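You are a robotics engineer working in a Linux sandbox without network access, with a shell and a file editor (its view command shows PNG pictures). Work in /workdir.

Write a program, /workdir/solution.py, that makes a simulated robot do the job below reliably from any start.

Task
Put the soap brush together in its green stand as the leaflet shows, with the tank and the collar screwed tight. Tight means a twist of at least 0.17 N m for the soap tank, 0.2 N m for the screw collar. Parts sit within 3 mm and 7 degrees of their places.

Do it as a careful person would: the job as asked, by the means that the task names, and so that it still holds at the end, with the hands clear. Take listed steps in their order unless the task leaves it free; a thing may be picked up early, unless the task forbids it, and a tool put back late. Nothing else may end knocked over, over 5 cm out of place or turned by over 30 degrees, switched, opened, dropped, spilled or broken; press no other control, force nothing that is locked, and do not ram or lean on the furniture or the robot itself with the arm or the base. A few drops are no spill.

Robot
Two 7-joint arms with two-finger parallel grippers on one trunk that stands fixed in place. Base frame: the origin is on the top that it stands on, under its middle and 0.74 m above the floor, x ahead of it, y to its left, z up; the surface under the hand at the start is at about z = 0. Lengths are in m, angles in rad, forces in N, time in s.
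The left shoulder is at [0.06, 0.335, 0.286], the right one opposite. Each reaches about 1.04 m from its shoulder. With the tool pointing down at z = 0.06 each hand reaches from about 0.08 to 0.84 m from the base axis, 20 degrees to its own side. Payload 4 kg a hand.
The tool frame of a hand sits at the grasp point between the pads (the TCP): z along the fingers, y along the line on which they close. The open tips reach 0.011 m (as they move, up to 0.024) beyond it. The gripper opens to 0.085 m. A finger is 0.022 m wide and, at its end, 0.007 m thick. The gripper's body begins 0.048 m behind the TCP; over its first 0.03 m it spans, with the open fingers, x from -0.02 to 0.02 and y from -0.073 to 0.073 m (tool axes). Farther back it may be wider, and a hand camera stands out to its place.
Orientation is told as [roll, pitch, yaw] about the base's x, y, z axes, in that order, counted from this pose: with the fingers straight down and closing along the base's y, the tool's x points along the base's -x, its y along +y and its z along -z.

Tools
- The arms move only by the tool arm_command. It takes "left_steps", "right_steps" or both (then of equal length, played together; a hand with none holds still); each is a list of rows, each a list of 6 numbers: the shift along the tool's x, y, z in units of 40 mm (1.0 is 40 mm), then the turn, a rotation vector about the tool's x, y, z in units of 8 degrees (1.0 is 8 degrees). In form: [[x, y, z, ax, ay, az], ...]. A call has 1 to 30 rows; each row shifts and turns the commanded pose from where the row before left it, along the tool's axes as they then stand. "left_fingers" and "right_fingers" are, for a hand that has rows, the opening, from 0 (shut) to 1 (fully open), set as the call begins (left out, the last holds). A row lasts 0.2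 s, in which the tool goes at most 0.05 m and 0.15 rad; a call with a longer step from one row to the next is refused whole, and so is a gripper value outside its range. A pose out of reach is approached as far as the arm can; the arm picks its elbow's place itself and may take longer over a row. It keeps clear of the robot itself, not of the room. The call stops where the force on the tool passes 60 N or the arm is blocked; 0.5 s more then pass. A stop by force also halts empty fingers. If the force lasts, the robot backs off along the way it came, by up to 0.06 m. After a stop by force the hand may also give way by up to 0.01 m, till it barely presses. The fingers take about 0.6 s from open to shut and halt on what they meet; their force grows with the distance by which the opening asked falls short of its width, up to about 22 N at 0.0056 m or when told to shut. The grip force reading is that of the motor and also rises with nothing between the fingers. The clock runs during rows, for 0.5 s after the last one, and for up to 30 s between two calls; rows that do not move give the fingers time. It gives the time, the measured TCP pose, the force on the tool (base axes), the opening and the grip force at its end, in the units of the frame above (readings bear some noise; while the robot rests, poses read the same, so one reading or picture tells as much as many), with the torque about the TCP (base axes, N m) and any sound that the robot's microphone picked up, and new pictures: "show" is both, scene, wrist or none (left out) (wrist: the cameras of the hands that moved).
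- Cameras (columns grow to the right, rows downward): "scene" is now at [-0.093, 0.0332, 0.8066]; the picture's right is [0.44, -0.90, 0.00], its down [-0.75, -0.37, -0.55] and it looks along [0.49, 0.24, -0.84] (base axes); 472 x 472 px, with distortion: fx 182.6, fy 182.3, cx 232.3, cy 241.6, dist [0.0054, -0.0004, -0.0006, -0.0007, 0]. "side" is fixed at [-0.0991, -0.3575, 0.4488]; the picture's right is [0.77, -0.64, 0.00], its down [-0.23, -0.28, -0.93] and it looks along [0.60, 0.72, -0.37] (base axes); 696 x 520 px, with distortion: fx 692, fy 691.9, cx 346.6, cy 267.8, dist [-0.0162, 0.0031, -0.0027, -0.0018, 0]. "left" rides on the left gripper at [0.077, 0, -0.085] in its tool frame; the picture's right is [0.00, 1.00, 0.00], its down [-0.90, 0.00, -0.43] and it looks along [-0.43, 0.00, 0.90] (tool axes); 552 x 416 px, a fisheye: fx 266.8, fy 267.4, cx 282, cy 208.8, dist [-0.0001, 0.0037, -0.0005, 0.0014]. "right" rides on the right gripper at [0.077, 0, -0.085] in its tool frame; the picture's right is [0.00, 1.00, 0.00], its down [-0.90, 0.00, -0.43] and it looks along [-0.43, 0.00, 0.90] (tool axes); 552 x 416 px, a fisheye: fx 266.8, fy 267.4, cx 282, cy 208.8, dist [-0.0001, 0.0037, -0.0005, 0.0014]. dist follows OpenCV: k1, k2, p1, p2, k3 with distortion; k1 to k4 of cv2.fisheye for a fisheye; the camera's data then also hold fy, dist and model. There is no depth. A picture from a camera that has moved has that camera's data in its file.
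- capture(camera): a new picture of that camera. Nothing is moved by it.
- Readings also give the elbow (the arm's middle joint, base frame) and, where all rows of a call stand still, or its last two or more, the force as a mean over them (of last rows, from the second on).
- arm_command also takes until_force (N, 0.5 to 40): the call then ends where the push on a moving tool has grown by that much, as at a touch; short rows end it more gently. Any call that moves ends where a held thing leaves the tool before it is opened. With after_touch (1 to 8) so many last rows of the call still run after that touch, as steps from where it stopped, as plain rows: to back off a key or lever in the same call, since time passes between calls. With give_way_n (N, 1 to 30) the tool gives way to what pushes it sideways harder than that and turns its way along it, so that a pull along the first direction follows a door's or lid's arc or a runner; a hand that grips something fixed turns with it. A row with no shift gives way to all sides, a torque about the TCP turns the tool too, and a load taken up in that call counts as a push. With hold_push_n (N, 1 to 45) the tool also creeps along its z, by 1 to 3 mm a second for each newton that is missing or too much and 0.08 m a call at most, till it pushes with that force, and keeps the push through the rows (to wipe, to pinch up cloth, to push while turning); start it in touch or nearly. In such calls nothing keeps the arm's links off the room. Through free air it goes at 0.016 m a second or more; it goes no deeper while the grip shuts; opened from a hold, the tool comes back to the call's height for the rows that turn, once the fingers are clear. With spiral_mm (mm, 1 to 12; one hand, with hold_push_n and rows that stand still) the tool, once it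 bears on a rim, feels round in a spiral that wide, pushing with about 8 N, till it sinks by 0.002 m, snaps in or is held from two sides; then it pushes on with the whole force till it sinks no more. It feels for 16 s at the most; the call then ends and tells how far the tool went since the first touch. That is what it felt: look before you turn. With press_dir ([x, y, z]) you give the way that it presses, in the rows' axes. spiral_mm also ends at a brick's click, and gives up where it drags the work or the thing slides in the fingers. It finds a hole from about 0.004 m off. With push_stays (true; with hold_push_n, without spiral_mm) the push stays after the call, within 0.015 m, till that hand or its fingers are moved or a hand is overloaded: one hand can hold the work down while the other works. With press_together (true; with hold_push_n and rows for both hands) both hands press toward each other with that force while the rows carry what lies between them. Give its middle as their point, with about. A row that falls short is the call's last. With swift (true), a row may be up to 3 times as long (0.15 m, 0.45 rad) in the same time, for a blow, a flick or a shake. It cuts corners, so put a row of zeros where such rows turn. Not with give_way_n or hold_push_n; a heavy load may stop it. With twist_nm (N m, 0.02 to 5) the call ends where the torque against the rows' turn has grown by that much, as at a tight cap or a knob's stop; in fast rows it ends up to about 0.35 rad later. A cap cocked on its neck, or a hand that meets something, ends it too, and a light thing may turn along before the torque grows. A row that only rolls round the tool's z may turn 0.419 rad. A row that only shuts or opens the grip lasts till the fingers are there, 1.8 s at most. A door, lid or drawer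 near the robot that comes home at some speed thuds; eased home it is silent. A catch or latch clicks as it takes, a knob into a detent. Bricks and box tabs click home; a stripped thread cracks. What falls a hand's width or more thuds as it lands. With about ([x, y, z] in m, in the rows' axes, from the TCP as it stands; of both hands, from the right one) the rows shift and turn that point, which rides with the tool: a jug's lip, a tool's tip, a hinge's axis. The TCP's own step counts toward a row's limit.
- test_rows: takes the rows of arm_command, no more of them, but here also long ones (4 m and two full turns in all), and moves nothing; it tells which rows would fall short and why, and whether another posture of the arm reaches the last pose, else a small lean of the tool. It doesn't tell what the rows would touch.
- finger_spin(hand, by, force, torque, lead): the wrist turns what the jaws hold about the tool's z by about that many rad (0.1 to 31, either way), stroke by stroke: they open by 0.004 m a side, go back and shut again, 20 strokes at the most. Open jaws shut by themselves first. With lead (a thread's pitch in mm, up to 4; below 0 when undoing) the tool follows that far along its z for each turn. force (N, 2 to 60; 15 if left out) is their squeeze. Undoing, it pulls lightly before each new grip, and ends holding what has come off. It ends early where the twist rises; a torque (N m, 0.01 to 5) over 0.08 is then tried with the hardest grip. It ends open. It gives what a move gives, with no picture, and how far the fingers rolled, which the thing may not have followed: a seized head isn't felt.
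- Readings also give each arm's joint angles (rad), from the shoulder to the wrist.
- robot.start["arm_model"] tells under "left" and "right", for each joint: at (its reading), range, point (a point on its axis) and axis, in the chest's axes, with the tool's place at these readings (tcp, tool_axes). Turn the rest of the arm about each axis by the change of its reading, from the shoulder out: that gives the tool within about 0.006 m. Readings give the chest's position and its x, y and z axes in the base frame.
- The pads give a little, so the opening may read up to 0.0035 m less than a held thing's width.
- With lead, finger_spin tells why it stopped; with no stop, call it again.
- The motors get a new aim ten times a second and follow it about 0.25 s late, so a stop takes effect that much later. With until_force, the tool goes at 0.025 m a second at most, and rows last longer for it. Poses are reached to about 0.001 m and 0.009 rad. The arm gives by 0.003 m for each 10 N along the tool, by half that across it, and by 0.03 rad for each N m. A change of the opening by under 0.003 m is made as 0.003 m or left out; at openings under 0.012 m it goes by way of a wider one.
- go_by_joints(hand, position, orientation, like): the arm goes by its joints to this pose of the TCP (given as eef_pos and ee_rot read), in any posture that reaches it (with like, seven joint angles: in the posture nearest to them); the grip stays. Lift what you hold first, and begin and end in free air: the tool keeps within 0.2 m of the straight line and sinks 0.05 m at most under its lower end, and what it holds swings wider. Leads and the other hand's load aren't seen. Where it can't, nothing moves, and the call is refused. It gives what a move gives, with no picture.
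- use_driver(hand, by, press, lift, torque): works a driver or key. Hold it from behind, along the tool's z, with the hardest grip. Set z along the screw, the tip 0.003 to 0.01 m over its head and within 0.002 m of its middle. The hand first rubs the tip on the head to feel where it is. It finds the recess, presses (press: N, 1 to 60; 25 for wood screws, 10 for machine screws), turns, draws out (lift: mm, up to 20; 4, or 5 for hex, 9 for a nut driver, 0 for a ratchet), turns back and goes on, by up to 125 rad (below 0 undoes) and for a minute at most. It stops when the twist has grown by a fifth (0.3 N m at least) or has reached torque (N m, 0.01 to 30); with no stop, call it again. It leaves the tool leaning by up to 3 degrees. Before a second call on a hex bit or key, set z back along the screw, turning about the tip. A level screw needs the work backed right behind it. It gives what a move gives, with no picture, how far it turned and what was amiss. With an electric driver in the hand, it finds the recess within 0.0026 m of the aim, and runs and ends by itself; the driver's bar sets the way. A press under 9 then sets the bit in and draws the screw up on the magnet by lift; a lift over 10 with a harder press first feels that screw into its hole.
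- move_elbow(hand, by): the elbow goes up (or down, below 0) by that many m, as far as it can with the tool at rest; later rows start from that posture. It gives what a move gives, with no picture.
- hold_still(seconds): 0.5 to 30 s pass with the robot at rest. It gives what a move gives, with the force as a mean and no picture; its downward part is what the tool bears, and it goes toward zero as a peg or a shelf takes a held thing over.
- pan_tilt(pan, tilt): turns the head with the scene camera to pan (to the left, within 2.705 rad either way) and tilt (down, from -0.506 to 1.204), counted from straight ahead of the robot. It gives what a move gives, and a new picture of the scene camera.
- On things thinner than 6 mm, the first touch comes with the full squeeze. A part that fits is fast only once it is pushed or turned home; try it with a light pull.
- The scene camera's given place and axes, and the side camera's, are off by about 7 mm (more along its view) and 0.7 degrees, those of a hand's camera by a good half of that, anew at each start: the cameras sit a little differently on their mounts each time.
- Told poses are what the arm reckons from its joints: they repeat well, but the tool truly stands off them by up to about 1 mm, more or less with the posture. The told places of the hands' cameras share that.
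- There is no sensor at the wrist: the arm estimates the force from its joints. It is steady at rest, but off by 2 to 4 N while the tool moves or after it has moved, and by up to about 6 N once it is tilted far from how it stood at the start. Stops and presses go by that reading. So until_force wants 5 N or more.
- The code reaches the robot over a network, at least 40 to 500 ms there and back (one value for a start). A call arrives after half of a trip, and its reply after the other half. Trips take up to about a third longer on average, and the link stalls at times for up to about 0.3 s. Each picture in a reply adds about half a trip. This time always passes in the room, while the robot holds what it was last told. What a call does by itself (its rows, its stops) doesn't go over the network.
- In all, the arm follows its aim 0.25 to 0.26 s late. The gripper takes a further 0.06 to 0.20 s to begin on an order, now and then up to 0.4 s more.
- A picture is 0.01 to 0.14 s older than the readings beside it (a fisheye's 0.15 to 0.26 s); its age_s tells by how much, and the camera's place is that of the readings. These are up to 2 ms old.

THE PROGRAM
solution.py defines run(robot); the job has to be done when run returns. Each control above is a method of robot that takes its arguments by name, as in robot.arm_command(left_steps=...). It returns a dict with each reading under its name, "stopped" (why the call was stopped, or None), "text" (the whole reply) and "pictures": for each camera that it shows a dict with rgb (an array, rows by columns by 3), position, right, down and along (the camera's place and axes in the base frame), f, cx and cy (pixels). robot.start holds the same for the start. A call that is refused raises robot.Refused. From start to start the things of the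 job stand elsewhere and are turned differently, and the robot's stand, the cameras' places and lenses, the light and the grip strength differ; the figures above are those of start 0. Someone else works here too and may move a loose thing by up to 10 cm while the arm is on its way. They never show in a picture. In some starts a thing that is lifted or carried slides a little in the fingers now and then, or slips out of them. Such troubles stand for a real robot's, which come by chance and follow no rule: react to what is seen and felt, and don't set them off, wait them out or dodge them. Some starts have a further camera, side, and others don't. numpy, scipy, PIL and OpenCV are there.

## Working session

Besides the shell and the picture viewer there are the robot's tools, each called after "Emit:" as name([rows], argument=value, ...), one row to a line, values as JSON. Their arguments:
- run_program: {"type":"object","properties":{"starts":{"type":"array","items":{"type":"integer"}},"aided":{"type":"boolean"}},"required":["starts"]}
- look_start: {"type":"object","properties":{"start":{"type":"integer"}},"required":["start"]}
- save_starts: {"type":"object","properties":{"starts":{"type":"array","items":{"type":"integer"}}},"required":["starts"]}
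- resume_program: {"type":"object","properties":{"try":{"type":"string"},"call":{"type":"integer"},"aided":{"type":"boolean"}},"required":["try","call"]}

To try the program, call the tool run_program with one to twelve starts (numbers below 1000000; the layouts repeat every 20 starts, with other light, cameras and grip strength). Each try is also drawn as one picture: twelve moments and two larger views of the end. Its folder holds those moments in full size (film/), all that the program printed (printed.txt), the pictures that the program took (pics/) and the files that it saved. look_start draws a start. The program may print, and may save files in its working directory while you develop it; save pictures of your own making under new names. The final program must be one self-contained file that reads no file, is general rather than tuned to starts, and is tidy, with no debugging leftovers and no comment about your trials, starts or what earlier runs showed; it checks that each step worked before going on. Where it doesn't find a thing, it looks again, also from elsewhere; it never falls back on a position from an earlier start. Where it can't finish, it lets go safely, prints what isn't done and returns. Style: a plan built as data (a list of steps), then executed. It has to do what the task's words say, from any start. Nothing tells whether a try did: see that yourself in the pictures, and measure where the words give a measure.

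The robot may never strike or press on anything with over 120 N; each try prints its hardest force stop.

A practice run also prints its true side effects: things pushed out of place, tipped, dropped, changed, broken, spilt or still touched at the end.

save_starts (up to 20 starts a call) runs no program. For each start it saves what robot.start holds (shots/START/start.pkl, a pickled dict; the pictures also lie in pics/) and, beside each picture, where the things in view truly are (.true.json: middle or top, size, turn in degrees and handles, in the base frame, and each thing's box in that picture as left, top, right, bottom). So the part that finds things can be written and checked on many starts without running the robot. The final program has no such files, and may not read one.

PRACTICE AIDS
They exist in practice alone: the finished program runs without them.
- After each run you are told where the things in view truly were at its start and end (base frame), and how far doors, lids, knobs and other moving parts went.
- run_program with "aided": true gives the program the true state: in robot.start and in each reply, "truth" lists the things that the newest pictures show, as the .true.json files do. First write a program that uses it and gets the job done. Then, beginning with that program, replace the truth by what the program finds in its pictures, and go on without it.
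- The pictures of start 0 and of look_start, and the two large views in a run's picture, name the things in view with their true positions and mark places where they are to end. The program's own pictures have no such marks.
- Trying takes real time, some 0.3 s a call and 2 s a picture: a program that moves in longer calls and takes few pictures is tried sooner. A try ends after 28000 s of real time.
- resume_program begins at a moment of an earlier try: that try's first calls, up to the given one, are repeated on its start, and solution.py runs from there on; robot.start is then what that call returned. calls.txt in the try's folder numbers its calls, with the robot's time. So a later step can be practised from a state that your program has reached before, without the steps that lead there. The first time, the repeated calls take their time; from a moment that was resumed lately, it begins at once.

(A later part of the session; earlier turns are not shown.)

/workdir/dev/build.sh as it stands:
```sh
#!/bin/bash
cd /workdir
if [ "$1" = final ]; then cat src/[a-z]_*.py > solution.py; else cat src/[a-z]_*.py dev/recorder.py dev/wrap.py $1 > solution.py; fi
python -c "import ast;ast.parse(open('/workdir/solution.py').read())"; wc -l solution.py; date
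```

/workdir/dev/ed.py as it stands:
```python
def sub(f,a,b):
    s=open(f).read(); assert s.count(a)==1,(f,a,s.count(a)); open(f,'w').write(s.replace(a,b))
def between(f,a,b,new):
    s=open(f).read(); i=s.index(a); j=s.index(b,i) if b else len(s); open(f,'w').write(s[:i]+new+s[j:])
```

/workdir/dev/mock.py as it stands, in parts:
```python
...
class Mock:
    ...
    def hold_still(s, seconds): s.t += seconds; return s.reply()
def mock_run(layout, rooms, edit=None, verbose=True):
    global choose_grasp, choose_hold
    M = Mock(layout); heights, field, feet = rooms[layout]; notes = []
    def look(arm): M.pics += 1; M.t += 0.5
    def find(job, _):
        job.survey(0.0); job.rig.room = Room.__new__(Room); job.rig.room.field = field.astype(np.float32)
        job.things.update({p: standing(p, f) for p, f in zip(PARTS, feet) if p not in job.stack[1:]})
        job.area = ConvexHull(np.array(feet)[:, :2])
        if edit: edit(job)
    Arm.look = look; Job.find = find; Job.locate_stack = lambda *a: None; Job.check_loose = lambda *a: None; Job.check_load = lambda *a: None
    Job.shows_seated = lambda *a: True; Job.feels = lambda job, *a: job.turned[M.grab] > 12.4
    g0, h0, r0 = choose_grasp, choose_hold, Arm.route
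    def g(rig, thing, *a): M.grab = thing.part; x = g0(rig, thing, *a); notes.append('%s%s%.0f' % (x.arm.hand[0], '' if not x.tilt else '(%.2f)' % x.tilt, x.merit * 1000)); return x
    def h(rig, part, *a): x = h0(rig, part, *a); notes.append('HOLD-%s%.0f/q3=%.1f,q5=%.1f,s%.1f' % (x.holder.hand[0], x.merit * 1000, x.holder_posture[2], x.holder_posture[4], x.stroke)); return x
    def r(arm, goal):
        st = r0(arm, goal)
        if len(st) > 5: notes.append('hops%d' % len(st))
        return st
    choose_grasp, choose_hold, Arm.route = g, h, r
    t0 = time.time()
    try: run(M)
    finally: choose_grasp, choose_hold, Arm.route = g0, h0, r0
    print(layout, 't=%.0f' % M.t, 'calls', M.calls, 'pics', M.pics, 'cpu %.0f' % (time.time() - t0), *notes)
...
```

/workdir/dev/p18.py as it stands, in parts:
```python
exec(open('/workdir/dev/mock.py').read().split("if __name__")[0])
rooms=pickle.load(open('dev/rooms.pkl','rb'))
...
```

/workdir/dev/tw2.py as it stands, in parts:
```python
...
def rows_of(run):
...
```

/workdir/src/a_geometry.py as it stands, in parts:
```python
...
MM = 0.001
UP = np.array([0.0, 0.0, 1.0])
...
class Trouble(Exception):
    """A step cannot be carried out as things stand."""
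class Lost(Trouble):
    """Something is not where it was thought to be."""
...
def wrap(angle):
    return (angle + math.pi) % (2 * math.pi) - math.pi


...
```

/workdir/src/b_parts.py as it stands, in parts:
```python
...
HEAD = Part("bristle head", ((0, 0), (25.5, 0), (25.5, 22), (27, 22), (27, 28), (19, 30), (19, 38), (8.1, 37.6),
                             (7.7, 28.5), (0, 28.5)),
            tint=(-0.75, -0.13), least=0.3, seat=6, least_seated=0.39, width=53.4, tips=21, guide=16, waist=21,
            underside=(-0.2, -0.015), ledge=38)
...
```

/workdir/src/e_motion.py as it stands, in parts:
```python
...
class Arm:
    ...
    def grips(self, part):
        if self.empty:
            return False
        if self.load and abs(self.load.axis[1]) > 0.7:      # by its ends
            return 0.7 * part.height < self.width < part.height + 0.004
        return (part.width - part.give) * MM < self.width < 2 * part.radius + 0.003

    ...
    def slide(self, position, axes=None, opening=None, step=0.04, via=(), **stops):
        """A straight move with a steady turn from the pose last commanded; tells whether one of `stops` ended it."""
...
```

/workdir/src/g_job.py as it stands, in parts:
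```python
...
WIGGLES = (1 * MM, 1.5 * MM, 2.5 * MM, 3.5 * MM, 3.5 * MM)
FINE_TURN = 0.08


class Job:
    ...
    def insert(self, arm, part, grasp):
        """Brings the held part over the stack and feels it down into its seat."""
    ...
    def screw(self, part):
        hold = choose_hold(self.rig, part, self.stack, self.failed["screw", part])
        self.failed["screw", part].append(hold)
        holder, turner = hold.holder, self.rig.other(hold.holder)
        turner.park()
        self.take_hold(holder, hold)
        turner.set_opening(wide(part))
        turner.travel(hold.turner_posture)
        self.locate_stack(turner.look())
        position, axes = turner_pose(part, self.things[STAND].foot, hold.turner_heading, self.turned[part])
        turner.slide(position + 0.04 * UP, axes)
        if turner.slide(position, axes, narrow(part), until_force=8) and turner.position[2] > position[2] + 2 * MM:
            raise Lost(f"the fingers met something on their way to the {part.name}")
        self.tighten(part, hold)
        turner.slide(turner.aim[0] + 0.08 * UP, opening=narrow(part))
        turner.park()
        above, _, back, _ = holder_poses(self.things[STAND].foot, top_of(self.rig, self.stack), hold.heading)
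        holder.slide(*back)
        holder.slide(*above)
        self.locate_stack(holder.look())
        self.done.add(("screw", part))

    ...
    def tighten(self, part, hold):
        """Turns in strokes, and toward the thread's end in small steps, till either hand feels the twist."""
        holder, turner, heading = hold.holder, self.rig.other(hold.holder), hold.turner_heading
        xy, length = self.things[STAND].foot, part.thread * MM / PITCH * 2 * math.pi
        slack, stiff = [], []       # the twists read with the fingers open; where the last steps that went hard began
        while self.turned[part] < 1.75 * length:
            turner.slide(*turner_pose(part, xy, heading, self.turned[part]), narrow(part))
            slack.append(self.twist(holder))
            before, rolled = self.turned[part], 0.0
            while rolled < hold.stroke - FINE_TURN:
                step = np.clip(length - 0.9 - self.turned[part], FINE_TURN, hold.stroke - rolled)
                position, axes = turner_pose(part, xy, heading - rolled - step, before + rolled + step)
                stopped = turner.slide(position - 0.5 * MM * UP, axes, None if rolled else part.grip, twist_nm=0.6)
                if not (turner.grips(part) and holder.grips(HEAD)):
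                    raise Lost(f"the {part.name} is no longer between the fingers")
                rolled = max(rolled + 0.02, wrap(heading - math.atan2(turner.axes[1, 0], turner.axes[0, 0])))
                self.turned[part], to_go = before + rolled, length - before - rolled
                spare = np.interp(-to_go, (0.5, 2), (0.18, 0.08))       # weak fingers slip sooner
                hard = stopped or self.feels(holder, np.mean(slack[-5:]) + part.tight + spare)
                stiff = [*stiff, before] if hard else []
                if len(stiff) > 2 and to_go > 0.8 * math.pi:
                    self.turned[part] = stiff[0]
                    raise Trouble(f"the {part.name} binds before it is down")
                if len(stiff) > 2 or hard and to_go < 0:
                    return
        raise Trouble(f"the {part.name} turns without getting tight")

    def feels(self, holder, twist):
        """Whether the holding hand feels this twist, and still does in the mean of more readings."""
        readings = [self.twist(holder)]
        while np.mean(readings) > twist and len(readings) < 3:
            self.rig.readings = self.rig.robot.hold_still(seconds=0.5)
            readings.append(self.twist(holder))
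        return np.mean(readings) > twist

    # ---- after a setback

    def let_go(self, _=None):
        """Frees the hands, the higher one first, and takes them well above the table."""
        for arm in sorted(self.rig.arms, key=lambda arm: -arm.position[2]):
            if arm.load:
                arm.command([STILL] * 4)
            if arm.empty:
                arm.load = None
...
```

```bash
cd /workdir && cat > /tmp/p.py <<'E'
import sys,glob,numpy as np
sys.path.insert(0,'dev'); from tw2 import rows_of
for want in ('tank','collar'):
    P=[];R=[]
    for run in glob.glob('runs/03[6-8]_*')+glob.glob('runs/04[0-3]_*'):
        for name,rows,stops,acc in rows_of(run):
            if name==want and acc>700:
                lo,hi=(668,686) if want=='tank' else (690,712)
                base=[r[1] for r in rows if lo<=r[0]<=hi]
                if not base: continue
                seen=set(); cur=[]
                for a,t,n in rows:
                    if a>hi and n not in seen: seen.add(n); P.append((a,t-np.median(base))); cur.append((a,t-np.median(base)))
                if want=='tank':
                    c=np.array(cur); R.append((np.interp(707,c[:,0],c[:,1]),run[5:],acc))
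    P=np.array(P)
    for a in range(686 if want=='tank' else 712,740,3):
        s=P[(P[:,0]>=a)&(P[:,0]<a+3),1]
        if len(s): print(want,a+1,len(s),np.round(np.percentile(s,[10,50,90]),2))
    if R: R.sort(); print([('%.2f'%r[0],r[1],r[2]) for r in R[:6]],[('%.2f'%r[0],r[1],r[2]) for r in R[-8:]])
E
python /tmp/p.py
```

```text
tank 687 20 [-0.11  0.01  0.12]
tank 690 58 [-0.04  0.    0.03]
tank 693 40 [-0.1   0.    0.12]
tank 696 43 [-0.08  0.04  0.2 ]
tank 699 61 [-0.04  0.08  0.17]
tank 702 52 [-0.02  0.12  0.2 ]
tank 705 46 [0.   0.16 0.27]
tank 708 51 [0.08 0.2  0.32]
tank 711 59 [0.08 0.24 0.36]
tank 714 52 [0.17 0.27 0.35]
tank 717 45 [0.12 0.26 0.4 ]
tank 720 120 [-0.21  0.29  0.55]
[('-0.09', '043_start156', 720.0), ('-0.02', '036_start92', 720.0), ('0.00', '043_start160', 720.0), ('0.01', '037_start91', 718.0), ('0.01', '036_start57', 720.0), ('0.02', '038_start111', 720.0)] [('0.28', '040_start129', 714.0), ('0.28', '043_start161', 719.0), ('0.31', '043_start157', 721.0), ('0.31', '042_start150', 720.0), ('0.33', '038_start110', 720.0), ('0.39', '036_start94', 720.0), ('0.46', '040_start133', 711.0), ('0.47', '037_start103', 709.0)]
collar 713 39 [-0.02  0.    0.03]
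collar 716 42 [-0.01  0.02  0.03]
collar 719 52 [0.02 0.04 0.1 ]
collar 722 55 [0.09 0.12 0.17]
collar 725 68 [0.13 0.22 0.31]
collar 728 82 [0.22 0.31 0.43]
collar 731 88 [0.27 0.42 0.54]
collar 734 37 [0.36 0.52 0.6 ]
collar 737 3 [0.55 0.57 0.66]
```

```bash
cd /workdir && python - <<'E'
exec(open('dev/ed.py').read())
f='src/g_job.py'
sub(f,"FINE_TURN = 0.08\n","FINE_TURN = 0.08\nSTOP_TWIST = 0.6\n")
between(f,"                stopped = turner.slide(position - 0.5 * MM * UP","    # ---- after a setback",'''                opening = None if rolled else part.grip
                stopped = turner.slide(position - 0.5 * MM * UP, axes, opening, twist_nm=STOP_TWIST)
                if not (turner.grips(part) and holder.grips(HEAD)):
                    raise Lost(f"the {part.name} is no longer between the fingers")
                rolled = max(rolled + 0.02, wrap(heading - math.atan2(turner.axes[1, 0], turner.axes[0, 0])))
                self.turned[part], to_go = before + rolled, length - before - rolled
                wanted = part.tight + np.interp(-to_go, (0.5, 2), (0.18, 0.08))     # weak fingers slip sooner
                twist = STOP_TWIST if stopped else self.twist_over(holder, np.mean(slack[-5:]), wanted)
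                stiff = [*stiff, before] if twist > wanted else []
                if len(stiff) > 2 and to_go > 0.8 * math.pi:
                    self.turned[part] = stiff[0]
                    raise Trouble(f"the {part.name} binds before it is down")
                if len(stiff) > 6 or to_go < 0 and (stopped or len(stiff) > 1):
                    return twist
        raise Trouble(f"the {part.name} turns without getting tight")

    def twist_over(self, holder, slack, wanted):
        """How much more than the slack twist the holding hand feels; a mean of three readings if that seems enough."""
        readings = [self.twist(holder) - slack]
        while np.mean(readings) > wanted and len(readings) < 3:
            self.rig.readings = self.rig.robot.hold_still(seconds=0.5)
            readings.append(self.twist(holder) - slack)
        return np.mean(readings)

''')
sub(f,"        self.tighten(part, hold)\n",'        print(f"The {part.name} is tightened to {self.tighten(part, hold):.2f} N m.")\n')
sub(f,'"""Turns in strokes, and toward the thread\'s end in small steps, till either hand feels the twist."""','"""Turns in strokes, and toward the thread\'s end in small steps, till it is tight; returns the twist felt."""')
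sub(f,'''        print(f"The {part.name} is tightened to {self.tighten(part, hold):.2f} N m.")
''','''        twist = self.tighten(part, hold)
        print(f"The {part.name} is tightened to {twist:.2f} N m.")
''')
sub('dev/mock.py',"Job.feels = lambda job, *a: job.turned[M.grab] > 12.4","Job.twist_over = lambda job, *a: 0.5 * (job.turned[M.grab] > 12.4)")
s=open('dev/wrap.py').read()
E
sed -n '/def tighten/,/# ---- after/p' src/g_job.py; awk 'length>120{print FILENAME": "FNR": "length}' src/*.py; python dev/mock.py dev/rooms.pkl 5; dev/build.sh
```

```text
    def tighten(self, part, hold):
        """Turns in strokes, and toward the thread's end in small steps, till it is tight; returns the twist felt."""
        holder, turner, heading = hold.holder, self.rig.other(hold.holder), hold.turner_heading
        xy, length = self.things[STAND].foot, part.thread * MM / PITCH * 2 * math.pi
        slack, stiff = [], []       # the twists read with the fingers open; where the last steps that went hard began
        while self.turned[part] < 1.75 * length:
            turner.slide(*turner_pose(part, xy, heading, self.turned[part]), narrow(part))
            slack.append(self.twist(holder))
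            before, rolled = self.turned[part], 0.0
            while rolled < hold.stroke - FINE_TURN:
                step = np.clip(length - 0.9 - self.turned[part], FINE_TURN, hold.stroke - rolled)
                position, axes = turner_pose(part, xy, heading - rolled - step, before + rolled + step)
                opening = None if rolled else part.grip
                stopped = turner.slide(position - 0.5 * MM * UP, axes, opening, twist_nm=STOP_TWIST)
                if not (turner.grips(part) and holder.grips(HEAD)):
                    raise Lost(f"the {part.name} is no longer between the fingers")
                rolled = max(rolled + 0.02, wrap(heading - math.atan2(turner.axes[1, 0], turner.axes[0, 0])))
                self.turned[part], to_go = before + rolled, length - before - rolled
                wanted = part.tight + np.interp(-to_go, (0.5, 2), (0.18, 0.08))     # weak fingers slip sooner
                twist = STOP_TWIST if stopped else self.twist_over(holder, np.mean(slack[-5:]), wanted)
                stiff = [*stiff, before] if twist > wanted else []
                if len(stiff) > 2 and to_go > 0.8 * math.pi:
                    self.turned[part] = stiff[0]
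                    raise Trouble(f"the {part.name} binds before it is down")
                if len(stiff) > 6 or to_go < 0 and (stopped or len(stiff) > 1):
                    return twist
        raise Trouble(f"the {part.name} turns without getting tight")

    def twist_over(self, holder, slack, wanted):
        """How much more than the slack twist the holding hand feels; a mean of three readings if that seems enough."""
        readings = [self.twist(holder) - slack]
        while np.mean(readings) > wanted and len(readings) < 3:
            self.rig.readings = self.rig.robot.hold_still(seconds=0.5)
            readings.append(self.twist(holder) - slack)
        return np.mean(readings)

    # ---- after a setback
The soap tank is tightened to 0.50 N m.
The screw collar is tightened to 0.50 N m.
The brush is put together and screwed tight.
5 t=591 calls 228 pics 44 cpu 9 l17 r16 r18 r(-0.20)11 r17 HOLD-l43/q3=-0.6,q5=-0.0,s1.1 l17 l17 HOLD-l43/q3=-0.6,q5=-0.0,s1.1
1810 solution.py
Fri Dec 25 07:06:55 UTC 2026
```

Emit:
run_program(starts=[164,165,166,167,168,169,170,171,172,173,174,175], aided=true)

```text
start 164: the program ran to its end; ended at 747 s after 369 calls; force stops 0; side effects: none; picture: runs/045_start164/film.png
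truly, at the start (base frame, m): brush stand middle [0.27, 0.118, 0.011], turned 27.0 degrees; bristle head middle [0.379, 0.408, 0.019], turned 62.0 degrees; soap valve middle [0.221, 0.345, 0.013], turned -18.0 degrees; pump spring middle [0.156, 0.234, 0.013], turned 108.0 degrees; pump piston middle [0.32, 0.243, 0.014], turned 102.0 degrees; pump button middle [0.361, 0.135, 0.01], turned -84.0 degrees; soap tank middle [0.381, 0.275, 0.026], turned 74.0 degrees; screw collar middle [0.465, 0.099, 0.007], turned 15.0 degrees; garlic dip middle [0.494, 0.645, 0.024], turned -90.0 degrees; olive slice middle [0.411, 0.61, 0.021], turned -90.0 degrees; pesto dip middle [0.534, 0.575, 0.024], turned -90.0 degrees; serving board middle [0.429, 0.61, 0.005], turned -90.0 degrees; salami slice middle [0.329, 0.61, 0.021], turned -90.0 degrees; caddy divider middle [0.328, -0.093, 0.081], turned 0.0 degrees; plate hoop middle [0.328, -0.123, 0.052], turned -90.0 degrees; plate hoop middle [0.328, -0.153, 0.052], turned -90.0 degrees
truly, at the end (base frame, m): brush stand middle [0.27, 0.118, 0.011], turned 27.0 degrees; bristle head middle [0.271, 0.118, 0.025], turned -7.0 degrees; soap valve middle [0.271, 0.119, 0.047], turned -44.0 degrees; pump spring middle [0.271, 0.119, 0.063], turned 90.0 degrees; pump piston middle [0.271, 0.118, 0.08], turned 94.0 degrees; pump button middle [0.271, 0.118, 0.096], turned -111.0 degrees; soap tank middle [0.271, 0.118, 0.06], turned 65.0 degrees; screw collar middle [0.271, 0.118, 0.086], turned -39.0 degrees; salami slice middle [0.329, 0.61, 0.021], turned -90.0 degrees; olive slice middle [0.411, 0.61, 0.021], turned -90.0 degrees; drainer base middle [0.373, -0.475, 0.016], turned -90.0 degrees; plate hoop middle [0.328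, -0.273, 0.052], turned -90.0 degrees; serving board middle [0.429, 0.61, 0.005], turned -90.0 degrees; garlic dip middle [0.494, 0.645, 0.024], turned -90.0 degrees; plate hoop middle [0.328, -0.243, 0.052], turned -90.0 degrees; pesto dip middle [0.534, 0.575, 0.024], turned -90.0 degrees
75 Setback: the pump spring has slid in the fingers.
205 The soap tank is tightened to 0.40 N m.
358 The screw collar is tightened to 0.35 N m.
369 The brush is put together and screwed tight.
369 t=747 wall=1257

start 165: the program ran to its end; ended at 504 s after 284 calls; force stops 0; side effects: none; picture: runs/045_start165/film.png
truly, at the start (base frame, m): brush stand middle [0.194, 0.067, 0.011], turned -75.0 degrees; bristle head middle [0.331, 0.272, 0.019], turned 37.0 degrees; soap valve middle [0.206, 0.195, 0.013], turned 69.0 degrees; pump spring middle [0.375, 0.148, 0.013], turned 133.0 degrees; pump piston middle [0.507, 0.273, 0.014], turned 105.0 degrees; pump button middle [0.475, 0.173, 0.01], turned -105.0 degrees; soap tank middle [0.272, -0.083, 0.026], turned -35.0 degrees; screw collar middle [0.284, 0.16, 0.007], turned -135.0 degrees; pesto dip middle [0.534, 0.475, 0.024], turned -90.0 degrees; olive slice middle [0.411, 0.51, 0.021], turned -90.0 degrees; garlic dip middle [0.494, 0.545, 0.024], turned -90.0 degrees; serving board middle [0.429, 0.51, 0.005], turned -90.0 degrees; salami slice middle [0.329, 0.51, 0.021], turned -90.0 degrees; caddy divider middle [0.328, -0.193, 0.081], turned 0.0 degrees; plate hoop middle [0.328, -0.223, 0.052], turned -90.0 degrees; plate hoop middle [0.328, -0.253, 0.052], turned -90.0 degrees
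truly, at the end (base frame, m): brush stand middle [0.194, 0.067, 0.011], turned -75.0 degrees; bristle head middle [0.194, 0.068, 0.025], turned -17.0 degrees; soap valve middle [0.194, 0.068, 0.047], turned 74.0 degrees; pump spring middle [0.194, 0.069, 0.063], turned 151.0 degrees; pump piston middle [0.194, 0.068, 0.08], turned 134.0 degrees; pump button middle [0.195, 0.068, 0.096], turned -152.0 degrees; soap tank middle [0.194, 0.068, 0.06], turned -21.0 degrees; screw collar middle [0.194, 0.068, 0.086], turned -165.0 degrees; plate hoop middle [0.328, -0.373, 0.052], turned -90.0 degrees; plate hoop middle [0.328, -0.343, 0.052], turned -90.0 degrees; plate hoop middle [0.328, -0.313, 0.052], turned -90.0 degrees; plate hoop middle [0.328, -0.283, 0.052], turned -90.0 degrees; salami slice middle [0.329, 0.51, 0.021], turned -90.0 degrees; drainer base middle [0.373, -0.575, 0.016], turned -90.0 degrees; olive slice middle [0.411, 0.51, 0.021], turned -90.0 degrees; long rail middle [0.226, -0.41, 0.005], turned -90.0 degrees
171 The soap tank is tightened to 0.39 N m.
272 The screw collar is tightened to 0.40 N m.
284 The brush is put together and screwed tight.
284 t=504 wall=902

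start 166: the program ran to its end; ended at 526 s after 292 calls; force stops 0; side effects: none; picture: runs/045_start166/film.png
truly, at the start (base frame, m): brush stand middle [0.376, 0.261, 0.011], turned -146.0 degrees; bristle head middle [0.384, 0.135, 0.019], turned 70.0 degrees; soap valve middle [0.547, 0.413, 0.013], turned 152.0 degrees; pump spring middle [0.262, 0.09, 0.013], turned -19.0 degrees; pump piston middle [0.32, 0.063, 0.014], turned 144.0 degrees; pump button middle [0.4, 0.048, 0.01], turned 111.0 degrees; soap tank middle [0.15, 0.225, 0.026], turned 86.0 degrees; screw collar middle [0.252, 0.27, 0.007], turned 9.0 degrees; salami slice middle [0.329, 0.56, 0.021], turned -90.0 degrees; olive slice middle [0.411, 0.56, 0.021], turned -90.0 degrees; caddy divider middle [0.328, -0.143, 0.081], turned 0.0 degrees; serving board middle [0.429, 0.56, 0.005], turned -90.0 degrees; garlic dip middle [0.494, 0.595, 0.024], turned -90.0 degrees; plate hoop middle [0.328, -0.173, 0.052], turned -90.0 degrees; leaflet middle [0.599, 0.14, 0.133], turned -86.0 degrees; pesto dip middle [0.534, 0.525, 0.024], turned -90.0 degrees
truly, at the end (base frame, m): brush stand middle [0.377, 0.261, 0.011], turned -146.0 degrees; bristle head middle [0.377, 0.26, 0.025], turned 101.0 degrees; soap valve middle [0.378, 0.26, 0.047], turned 120.0 degrees; pump spring middle [0.378, 0.261, 0.063], turned 7.0 degrees; pump piston middle [0.378, 0.26, 0.08], turned 175.0 degrees; pump button middle [0.377, 0.261, 0.096], turned 125.0 degrees; soap tank middle [0.377, 0.26, 0.06], turned 68.0 degrees; screw collar middle [0.377, 0.26, 0.086], turned -19.0 degrees; plate hoop middle [0.328, -0.323, 0.052], turned -90.0 degrees; salami slice middle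 [0.329, 0.56, 0.021], turned -90.0 degrees; plate hoop middle [0.328, -0.293, 0.052], turned -90.0 degrees; drainer base middle [0.373, -0.525, 0.016], turned -90.0 degrees; olive slice middle [0.411, 0.56, 0.021], turned -90.0 degrees; plate hoop middle [0.328, -0.263, 0.052], turned -90.0 degrees; garlic dip middle [0.494, 0.595, 0.024], turned -90.0 degrees; serving board middle [0.429, 0.56, 0.005], turned -90.0 degrees
174 The soap tank is tightened to 0.41 N m.
278 The screw collar is tightened to 0.51 N m.
292 The brush is put together and screwed tight.
292 t=526 wall=876

start 167: the program ran to its end; ended at 530 s after 295 calls; force stops 0; side effects: none; picture: runs/045_start167/film.png
truly, at the start (base frame, m): brush stand middle [0.151, 0.018, 0.011], turned -176.0 degrees; bristle head middle [0.362, 0.094, 0.019], turned 46.0 degrees; soap valve middle [0.322, 0.285, 0.013], turned -150.0 degrees; pump spring middle [0.448, 0.137, 0.013], turned -73.0 degrees; pump piston middle [0.36, 0.258, 0.014], turned -84.0 degrees; pump button middle [0.277, -0.026, 0.01], turned 101.0 degrees; soap tank middle [0.416, -0.012, 0.026], turned -8.0 degrees; screw collar middle [0.368, 0.187, 0.007], turned -66.0 degrees; caddy divider middle [0.328, -0.193, 0.081], turned 0.0 degrees; pesto dip middle [0.534, 0.475, 0.024], turned -90.0 degrees; garlic dip middle [0.494, 0.545, 0.024], turned -90.0 degrees; olive slice middle [0.411, 0.51, 0.021], turned -90.0 degrees; plate hoop middle [0.328, -0.223, 0.052], turned -90.0 degrees; serving board middle [0.429, 0.51, 0.005], turned -90.0 degrees; leaflet middle [0.599, 0.064, 0.133], turned -84.0 degrees; plate hoop middle [0.328, -0.253, 0.052], turned -90.0 degrees
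truly, at the end (base frame, m): brush stand middle [0.15, 0.017, 0.011], turned -176.0 degrees; bristle head middle [0.149, 0.017, 0.025], turned 16.0 degrees; soap valve middle [0.148, 0.017, 0.047], turned 150.0 degrees; pump spring middle [0.148, 0.017, 0.063], turned -93.0 degrees; pump piston middle [0.148, 0.017, 0.08], turned -135.0 degrees; pump button middle [0.149, 0.017, 0.096], turned 114.0 degrees; soap tank middle [0.149, 0.017, 0.06], turned -23.0 degrees; screw collar middle [0.149, 0.017, 0.086], turned -68.0 degrees; plate hoop middle [0.328, -0.373, 0.052], turned -90.0 degrees; plate hoop middle [0.328, -0.343, 0.052], turned -90.0 degrees; plate hoop middle [0.328, -0.313, 0.052], turned -90.0 degrees; plate hoop middle [0.328, -0.283, 0.052], turned -90.0 degrees; salami slice middle [0.329, 0.51, 0.021], turned -90.0 degrees; drainer base middle [0.373, -0.575, 0.016], turned -90.0 degrees; olive slice middle [0.411, 0.51, 0.021], turned -90.0 degrees; plate hoop middle [0.328, -0.253, 0.052], turned -90.0 degrees
167 The soap tank is tightened to 0.54 N m.
279 The screw collar is tightened to 0.54 N m.
295 The brush is put together and screwed tight.
295 t=530 wall=935

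start 168: the program ran to its end; ended at 680 s after 344 calls; force stops 0; side effects: none; picture: runs/045_start168/film.png
truly, at the start (base frame, m): brush stand middle [0.163, 0.209, 0.011], turned -77.0 degrees; bristle head middle [0.371, 0.431, 0.019], turned -171.0 degrees; soap valve middle [0.364, 0.199, 0.013], turned 85.0 degrees; pump spring middle [0.467, 0.287, 0.013], turned 158.0 degrees; pump piston middle [0.433, 0.375, 0.014], turned 70.0 degrees; pump button middle [0.19, 0.106, 0.01], turned -101.0 degrees; soap tank middle [0.326, 0.064, 0.026], turned 82.0 degrees; screw collar middle [0.443, 0.143, 0.007], turned 162.0 degrees; pesto dip middle [0.534, 0.575, 0.024], turned -90.0 degrees; garlic dip middle [0.494, 0.645, 0.024], turned -90.0 degrees; olive slice middle [0.411, 0.61, 0.021], turned -90.0 degrees; serving board middle [0.429, 0.61, 0.005], turned -90.0 degrees; caddy divider middle [0.328, -0.093, 0.081], turned 0.0 degrees; salami slice middle [0.329, 0.61, 0.021], turned -90.0 degrees; plate hoop middle [0.328, -0.123, 0.052], turned -90.0 degrees; plate hoop middle [0.328, -0.153, 0.052], turned -90.0 degrees
truly, at the end (base frame, m): brush stand middle [0.163, 0.21, 0.011], turned -77.0 degrees; bristle head middle [0.161, 0.21, 0.025], turned -162.0 degrees; soap valve middle [0.162, 0.21, 0.047], turned 101.0 degrees; pump spring middle [0.162, 0.211, 0.063], turned 168.0 degrees; pump piston middle [0.161, 0.211, 0.08], turned 80.0 degrees; pump button middle [0.161, 0.211, 0.096], turned -103.0 degrees; soap tank middle [0.161, 0.21, 0.06], turned 107.0 degrees; screw collar middle [0.161, 0.21, 0.086], turned 159.0 degrees; salami slice middle [0.329, 0.61, 0.021], turned -90.0 degrees; olive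 slice middle [0.411, 0.61, 0.021], turned -90.0 degrees; drainer base middle [0.373, -0.475, 0.016], turned -90.0 degrees; plate hoop middle [0.328, -0.273, 0.052], turned -90.0 degrees; serving board middle [0.429, 0.61, 0.005], turned -90.0 degrees; garlic dip middle [0.494, 0.645, 0.024], turned -90.0 degrees; plate hoop middle [0.328, -0.243, 0.052], turned -90.0 degrees; pesto dip middle [0.534, 0.575, 0.024], turned -90.0 degrees
206 The soap tank is tightened to 0.75 N m.
326 The screw collar is tightened to 0.59 N m.
344 The brush is put together and screwed tight.
344 t=680 wall=1118

start 169: the program ran to its end; ended at 556 s after 320 calls; force stops 0; side effects: none; picture: runs/045_start169/film.png
truly, at the start (base frame, m): brush stand middle [0.414, 0.328, 0.011], turned -69.0 degrees; bristle head middle [0.395, 0.111, 0.019], turned -11.0 degrees; soap valve middle [0.404, 0.04, 0.013], turned -152.0 degrees; pump spring middle [0.146, 0.204, 0.013], turned 0.0 degrees; pump piston middle [0.203, 0.141, 0.014], turned -123.0 degrees; pump button middle [0.405, 0.192, 0.01], turned -43.0 degrees; soap tank middle [0.276, -0.021, 0.026], turned -45.0 degrees; screw collar middle [0.315, 0.117, 0.007], turned 80.0 degrees; caddy divider middle [0.328, -0.143, 0.081], turned 0.0 degrees; pesto dip middle [0.534, 0.525, 0.024], turned -90.0 degrees; olive slice middle [0.411, 0.56, 0.021], turned -90.0 degrees; plate hoop middle [0.328, -0.173, 0.052], turned -90.0 degrees; leaflet middle [0.619, 0.11, 0.133], turned -91.0 degrees; garlic dip middle [0.494, 0.595, 0.024], turned -90.0 degrees; serving board middle [0.429, 0.56, 0.005], turned -90.0 degrees; salami slice middle [0.329, 0.56, 0.021], turned -90.0 degrees
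truly, at the end (base frame, m): brush stand middle [0.414, 0.328, 0.011], turned -69.0 degrees; bristle head middle [0.415, 0.329, 0.025], turned 17.0 degrees; soap valve middle [0.415, 0.329, 0.047], turned -108.0 degrees; pump spring middle [0.416, 0.329, 0.063], turned -107.0 degrees; pump piston middle [0.416, 0.329, 0.08], turned -65.0 degrees; pump button middle [0.416, 0.329, 0.096], turned -30.0 degrees; soap tank middle [0.415, 0.329, 0.06], turned -2.0 degrees; screw collar middle [0.415, 0.329, 0.086], turned 94.0 degrees; plate hoop middle [0.328, -0.323, 0.052], turned -90.0 degrees; salami slice middle [0.329, 0.56, 0.021], turned -90.0 degrees; plate hoop middle [0.328, -0.293, 0.052], turned -90.0 degrees; drainer base middle [0.373, -0.525, 0.016], turned -90.0 degrees; olive slice middle [0.411, 0.56, 0.021], turned -90.0 degrees; plate hoop middle [0.328, -0.263, 0.052], turned -90.0 degrees; garlic dip middle [0.494, 0.595, 0.024], turned -90.0 degrees; serving board middle [0.429, 0.56, 0.005], turned -90.0 degrees
75 Setback: the pump spring has slid in the fingers.
197 The soap tank is tightened to 0.60 N m.
308 The screw collar is tightened to 0.65 N m.
320 The brush is put together and screwed tight.
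320 t=556 wall=984

start 170: the program ran to its end; ended at 706 s after 355 calls; force stops 0; side effects: none; picture: runs/045_start170/film.png
truly, at the start (base frame, m): brush stand middle [0.13, 0.03, 0.011], turned -154.0 degrees; bristle head middle [0.416, 0.122, 0.019], turned -32.0 degrees; soap valve middle [0.456, 0.221, 0.013], turned 148.0 degrees; pump spring middle [0.476, 0.071, 0.013], turned -177.0 degrees; pump piston middle [0.355, -0.059, 0.014], turned 76.0 degrees; pump button middle [0.428, -0.017, 0.01], turned -179.0 degrees; soap tank middle [0.273, -0.045, 0.026], turned 156.0 degrees; screw collar middle [0.247, 0.115, 0.007], turned -80.0 degrees; caddy divider middle [0.328, -0.193, 0.081], turned 0.0 degrees; plate hoop middle [0.328, -0.223, 0.052], turned -90.0 degrees; plate hoop middle [0.328, -0.253, 0.052], turned -90.0 degrees; plate hoop middle [0.328, -0.283, 0.052], turned -90.0 degrees; plate hoop middle [0.328, -0.313, 0.052], turned -90.0 degrees; short rail middle [0.458, -0.285, 0.005], turned -90.0 degrees; plate hoop middle [0.328, -0.343, 0.052], turned -90.0 degrees; hoop holder middle [0.328, -0.283, 0.026], turned -90.0 degrees
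truly, at the end (base frame, m): brush stand middle [0.13, 0.031, 0.011], turned -154.0 degrees; bristle head middle [0.131, 0.031, 0.025], turned -61.0 degrees; soap valve middle [0.131, 0.031, 0.047], turned 88.0 degrees; pump spring middle [0.131, 0.032, 0.063], turned 139.0 degrees; pump piston middle [0.131, 0.031, 0.08], turned 49.0 degrees; pump button middle [0.131, 0.031, 0.096], turned -149.0 degrees; soap tank middle [0.131, 0.031, 0.06], turned -157.0 degrees; screw collar middle [0.131, 0.031, 0.086], turned -94.0 degrees; plate hoop middle [0.328, -0.373, 0.052], turned -90.0 degrees; plate hoop middle [0.328, -0.343, 0.052], turned -90.0 degrees; plate hoop middle [0.328, -0.313, 0.052], turned -90.0 degrees; plate hoop middle [0.328, -0.283, 0.052], turned -90.0 degrees; salami slice middle [0.329, 0.51, 0.021], turned -90.0 degrees; drainer base middle [0.373, -0.575, 0.016], turned -90.0 degrees; olive slice middle [0.411, 0.51, 0.021], turned -90.0 degrees; plate hoop middle [0.328, -0.253, 0.052], turned -90.0 degrees
101 Setback: the soap tank is not where it stood.
151 Setback: the left hand fell short of its aim (out of reach).
235 The soap tank is tightened to 0.60 N m.
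343 The screw collar is tightened to 0.47 N m.
355 The brush is put together and screwed tight.
355 t=706 wall=1099

start 171: the program ran to its end; ended at 833 s after 472 calls; force stops 0; side effects: none; picture: runs/045_start171/film.png
truly, at the start (base frame, m): brush stand middle [0.186, 0.262, 0.011], turned -2.0 degrees; bristle head middle [0.352, 0.142, 0.019], turned 164.0 degrees; soap valve middle [0.324, 0.269, 0.013], turned -87.0 degrees; pump spring middle [0.505, 0.048, 0.013], turned 150.0 degrees; pump piston middle [0.394, 0.067, 0.014], turned -107.0 degrees; pump button middle [0.273, -0.024, 0.01], turned -122.0 degrees; soap tank middle [0.18, 0.042, 0.026], turned 142.0 degrees; screw collar middle [0.463, 0.238, 0.007], turned -36.0 degrees; caddy divider middle [0.328, -0.193, 0.081], turned 0.0 degrees; olive slice middle [0.411, 0.51, 0.021], turned -90.0 degrees; salami slice middle [0.329, 0.51, 0.021], turned -90.0 degrees; garlic dip middle [0.494, 0.545, 0.024], turned -90.0 degrees; serving board middle [0.429, 0.51, 0.005], turned -90.0 degrees; plate hoop middle [0.328, -0.223, 0.052], turned -90.0 degrees; leaflet middle [0.637, 0.11, 0.133], turned -90.0 degrees; pesto dip middle [0.534, 0.475, 0.024], turned -90.0 degrees
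truly, at the end (base frame, m): brush stand middle [0.187, 0.262, 0.011], turned -2.0 degrees; bristle head middle [0.187, 0.262, 0.025], turned -167.0 degrees; soap valve middle [0.187, 0.262, 0.047], turned -70.0 degrees; pump spring middle [0.188, 0.263, 0.063], turned -171.0 degrees; pump piston middle [0.188, 0.262, 0.08], turned -76.0 degrees; pump button middle [0.188, 0.261, 0.096], turned -98.0 degrees; soap tank middle [0.187, 0.262, 0.06], turned 155.0 degrees; screw collar middle [0.187, 0.262, 0.086], turned -20.0 degrees; plate hoop middle [0.328, -0.373, 0.052], turned -90.0 degrees; plate hoop middle [0.328, -0.343, 0.052], turned -90.0 degrees; plate hoop middle [0.328, -0.313, 0.052], turned -90.0 degrees; plate hoop middle [0.328, -0.283, 0.052], turned -90.0 degrees; salami slice middle [0.329, 0.51, 0.021], turned -90.0 degrees; drainer base middle [0.373, -0.575, 0.016], turned -90.0 degrees; olive slice middle [0.411, 0.51, 0.021], turned -90.0 degrees; plate hoop middle [0.328, -0.253, 0.052], turned -90.0 degrees
51 Setback: the soap valve is not where it stood.
127 Setback: the pump spring has slid in the fingers.
171 Setback: the pump piston has slid in the fingers.
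310 The soap tank is tightened to 0.59 N m.
457 The screw collar is tightened to 0.42 N m.
472 The brush is put together and screwed tight.
472 t=833 wall=1320

start 172: the program ran to its end; ended at 575 s after 329 calls; force stops 0; side effects: none; picture: runs/045_start172/film.png
truly, at the start (base frame, m): brush stand middle [0.244, 0.165, 0.011], turned 25.0 degrees; bristle head middle [0.316, 0.287, 0.019], turned 166.0 degrees; soap valve middle [0.249, 0.356, 0.013], turned 57.0 degrees; pump spring middle [0.383, 0.276, 0.013], turned 40.0 degrees; pump piston middle [0.429, 0.277, 0.014], turned -151.0 degrees; pump button middle [0.085, 0.22, 0.01], turned -93.0 degrees; soap tank middle [0.331, 0.041, 0.026], turned 174.0 degrees; screw collar middle [0.359, -0.033, 0.007], turned -17.0 degrees; pesto dip middle [0.484, 0.575, 0.024], turned -90.0 degrees; caddy divider middle [0.278, -0.093, 0.081], turned 0.0 degrees; garlic dip middle [0.444, 0.645, 0.024], turned -90.0 degrees; plate hoop middle [0.278, -0.123, 0.052], turned -90.0 degrees; olive slice middle [0.361, 0.61, 0.021], turned -90.0 degrees; plate hoop middle [0.278, -0.153, 0.052], turned -90.0 degrees; serving board middle [0.379, 0.61, 0.005], turned -90.0 degrees; plate hoop middle [0.278, -0.183, 0.052], turned -90.0 degrees
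truly, at the end (base frame, m): brush stand middle [0.244, 0.166, 0.011], turned 25.0 degrees; bristle head middle [0.244, 0.166, 0.025], turned 164.0 degrees; soap valve middle [0.244, 0.165, 0.047], turned 53.0 degrees; pump spring middle [0.244, 0.166, 0.063], turned 47.0 degrees; pump piston middle [0.244, 0.167, 0.08], turned -155.0 degrees; pump button middle [0.244, 0.166, 0.096], turned -111.0 degrees; soap tank middle [0.244, 0.166, 0.06], turned -173.0 degrees; screw collar middle [0.244, 0.166, 0.086], turned -15.0 degrees; olive slice middle [0.361, 0.61, 0.021], turned -90.0 degrees; salami slice middle [0.279, 0.61, 0.021], turned -90.0 degrees; drainer base middle [0.323, -0.475, 0.016], turned -90.0 degrees; garlic dip middle [0.444, 0.645, 0.024], turned -90.0 degrees; serving board middle [0.379, 0.61, 0.005], turned -90.0 degrees; plate hoop middle [0.278, -0.273, 0.052], turned -90.0 degrees; pesto dip middle [0.484, 0.575, 0.024], turned -90.0 degrees; leaflet middle [0.587, -0.475, 0.133], turned -90.0 degrees
193 The soap tank is tightened to 0.72 N m.
318 The screw collar is tightened to 0.47 N m.
329 The brush is put together and screwed tight.
329 t=575 wall=1068

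start 173: the program ran to its end; ended at 527 s after 314 calls; force stops 0; side effects: none; picture: runs/045_start173/film.png
truly, at the start (base frame, m): brush stand middle [0.465, 0.295, 0.011], turned -95.0 degrees; bristle head middle [0.36, 0.255, 0.019], turned 49.0 degrees; soap valve middle [0.285, 0.233, 0.013], turned 62.0 degrees; pump spring middle [0.34, 0.066, 0.013], turned -41.0 degrees; pump piston middle [0.223, -0.031, 0.014], turned -30.0 degrees; pump button middle [0.369, -0.049, 0.01], turned 137.0 degrees; soap tank middle [0.255, 0.122, 0.026], turned 71.0 degrees; screw collar middle [0.343, 0.136, 0.007], turned 90.0 degrees; garlic dip middle [0.494, 0.545, 0.024], turned -90.0 degrees; olive slice middle [0.411, 0.51, 0.021], turned -90.0 degrees; serving board middle [0.429, 0.51, 0.005], turned -90.0 degrees; salami slice middle [0.329, 0.51, 0.021], turned -90.0 degrees; pesto dip middle [0.534, 0.475, 0.024], turned -90.0 degrees; caddy divider middle [0.328, -0.193, 0.081], turned 0.0 degrees; leaflet middle [0.637, 0.11, 0.133], turned -90.0 degrees; plate hoop middle [0.328, -0.223, 0.052], turned -90.0 degrees
truly, at the end (base frame, m): brush stand middle [0.465, 0.296, 0.011], turned -95.0 degrees; bristle head middle [0.466, 0.296, 0.025], turned 65.0 degrees; soap valve middle [0.466, 0.297, 0.047], turned 73.0 degrees; pump spring middle [0.466, 0.297, 0.063], turned 3.0 degrees; pump piston middle [0.466, 0.297, 0.08], turned 44.0 degrees; pump button middle [0.466, 0.297, 0.096], turned 178.0 degrees; soap tank middle [0.466, 0.296, 0.06], turned 125.0 degrees; screw collar middle [0.466, 0.296, 0.086], turned 104.0 degrees; plate hoop middle [0.328, -0.373, 0.052], turned -90.0 degrees; plate hoop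 middle [0.328, -0.343, 0.052], turned -90.0 degrees; plate hoop middle [0.328, -0.313, 0.052], turned -90.0 degrees; plate hoop middle [0.328, -0.283, 0.052], turned -90.0 degrees; drainer base middle [0.373, -0.575, 0.016], turned -90.0 degrees; salami slice middle [0.329, 0.51, 0.021], turned -90.0 degrees; olive slice middle [0.411, 0.51, 0.021], turned -90.0 degrees; long rail middle [0.226, -0.41, 0.005], turned -90.0 degrees
164 The soap tank is tightened to 0.46 N m.
301 The screw collar is tightened to 0.43 N m.
314 The brush is put together and screwed tight.
314 t=527 wall=944

start 174: the program ran to its end; ended at 732 s after 384 calls; force stops 0; side effects: none; picture: runs/045_start174/film.png
truly, at the start (base frame, m): brush stand middle [0.217, 0.182, 0.011], turned -4.0 degrees; bristle head middle [0.231, 0.081, 0.019], turned -161.0 degrees; soap valve middle [0.443, 0.158, 0.013], turned -15.0 degrees; pump spring middle [0.299, 0.255, 0.013], turned 177.0 degrees; pump piston middle [0.337, -0.033, 0.014], turned -105.0 degrees; pump button middle [0.3, 0.203, 0.01], turned 115.0 degrees; soap tank middle [0.402, 0.092, 0.026], turned -11.0 degrees; screw collar middle [0.216, -0.107, 0.007], turned 157.0 degrees; leaflet middle [0.574, 0.126, 0.133], turned -90.0 degrees; caddy divider middle [0.278, -0.193, 0.081], turned 0.0 degrees; plate hoop middle [0.278, -0.223, 0.052], turned -90.0 degrees; pesto dip middle [0.484, 0.475, 0.024], turned -90.0 degrees; plate hoop middle [0.278, -0.253, 0.052], turned -90.0 degrees; olive slice middle [0.361, 0.51, 0.021], turned -90.0 degrees; serving board middle [0.379, 0.51, 0.005], turned -90.0 degrees; garlic dip middle [0.444, 0.545, 0.024], turned -90.0 degrees
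truly, at the end (base frame, m): brush stand middle [0.217, 0.182, 0.011], turned -4.0 degrees; bristle head middle [0.217, 0.184, 0.025], turned -162.0 degrees; soap valve middle [0.217, 0.184, 0.047], turned -4.0 degrees; pump spring middle [0.217, 0.184, 0.063], turned 169.0 degrees; pump piston middle [0.217, 0.184, 0.08], turned -79.0 degrees; pump button middle [0.217, 0.184, 0.096], turned 127.0 degrees; soap tank middle [0.217, 0.184, 0.06], turned 0.0 degrees; screw collar middle [0.217, 0.184, 0.086], turned 150.0 degrees; plate hoop middle [0.278, -0.373, 0.052], turned -90.0 degrees; plate hoop middle [0.278, -0.343, 0.052], turned -90.0 degrees; plate hoop middle [0.278, -0.313, 0.052], turned -90.0 degrees; plate hoop middle [0.278, -0.283, 0.052], turned -90.0 degrees; drainer base middle [0.323, -0.575, 0.016], turned -90.0 degrees; garlic dip middle [0.444, 0.545, 0.024], turned -90.0 degrees; olive slice middle [0.361, 0.51, 0.021], turned -90.0 degrees; salami slice middle [0.279, 0.51, 0.021], turned -90.0 degrees
86 Setback: the pump piston is not where it stood.
243 The soap tank is tightened to 0.60 N m.
373 The screw collar is tightened to 0.63 N m.
384 The brush is put together and screwed tight.
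384 t=732 wall=1174

start 175: the program ran to its end; ended at 507 s after 285 calls; force stops 0; side effects: none; picture: runs/045_start175/film.png
truly, at the start (base frame, m): brush stand middle [0.337, -0.042, 0.011], turned -22.0 degrees; bristle head middle [0.296, 0.29, 0.019], turned 111.0 degrees; soap valve middle [0.454, 0.18, 0.013], turned -134.0 degrees; pump spring middle [0.508, 0.182, 0.013], turned 73.0 degrees; pump piston middle [0.288, 0.21, 0.014], turned -166.0 degrees; pump button middle [0.364, 0.168, 0.01], turned 179.0 degrees; soap tank middle [0.367, 0.102, 0.026], turned -18.0 degrees; screw collar middle [0.238, 0.057, 0.007], turned -11.0 degrees; caddy divider middle [0.328, -0.193, 0.081], turned 0.0 degrees; pesto dip middle [0.534, 0.475, 0.024], turned -90.0 degrees; leaflet middle [0.637, 0.11, 0.133], turned -90.0 degrees; olive slice middle [0.411, 0.51, 0.021], turned -90.0 degrees; plate hoop middle [0.328, -0.223, 0.052], turned -90.0 degrees; serving board middle [0.429, 0.51, 0.005], turned -90.0 degrees; plate hoop middle [0.328, -0.253, 0.052], turned -90.0 degrees; salami slice middle [0.329, 0.51, 0.021], turned -90.0 degrees
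truly, at the end (base frame, m): brush stand middle [0.337, -0.043, 0.011], turned -22.0 degrees; bristle head middle [0.339, -0.042, 0.025], turned 95.0 degrees; soap valve middle [0.339, -0.042, 0.047], turned -130.0 degrees; pump spring middle [0.339, -0.043, 0.063], turned 73.0 degrees; pump piston middle [0.339, -0.043, 0.08], turned 163.0 degrees; pump button middle [0.339, -0.042, 0.096], turned 165.0 degrees; soap tank middle [0.339, -0.042, 0.06], turned -33.0 degrees; screw collar middle [0.339, -0.042, 0.086], turned -48.0 degrees; plate hoop middle [0.328, -0.373, 0.052], turned -90.0 degrees; plate hoop middle [0.328, -0.343, 0.052], turned -90.0 degrees; plate hoop middle [0.328, -0.313, 0.052], turned -90.0 degrees; plate hoop middle [0.328, -0.283, 0.052], turned -90.0 degrees; salami slice middle [0.329, 0.51, 0.021], turned -90.0 degrees; drainer base middle [0.373, -0.575, 0.016], turned -90.0 degrees; olive slice middle [0.411, 0.51, 0.021], turned -90.0 degrees; plate hoop middle [0.328, -0.253, 0.052], turned -90.0 degrees
167 The soap tank is tightened to 0.60 N m.
271 The screw collar is tightened to 0.50 N m.
285 The brush is put together and screwed tight.
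285 t=507 wall=907
```

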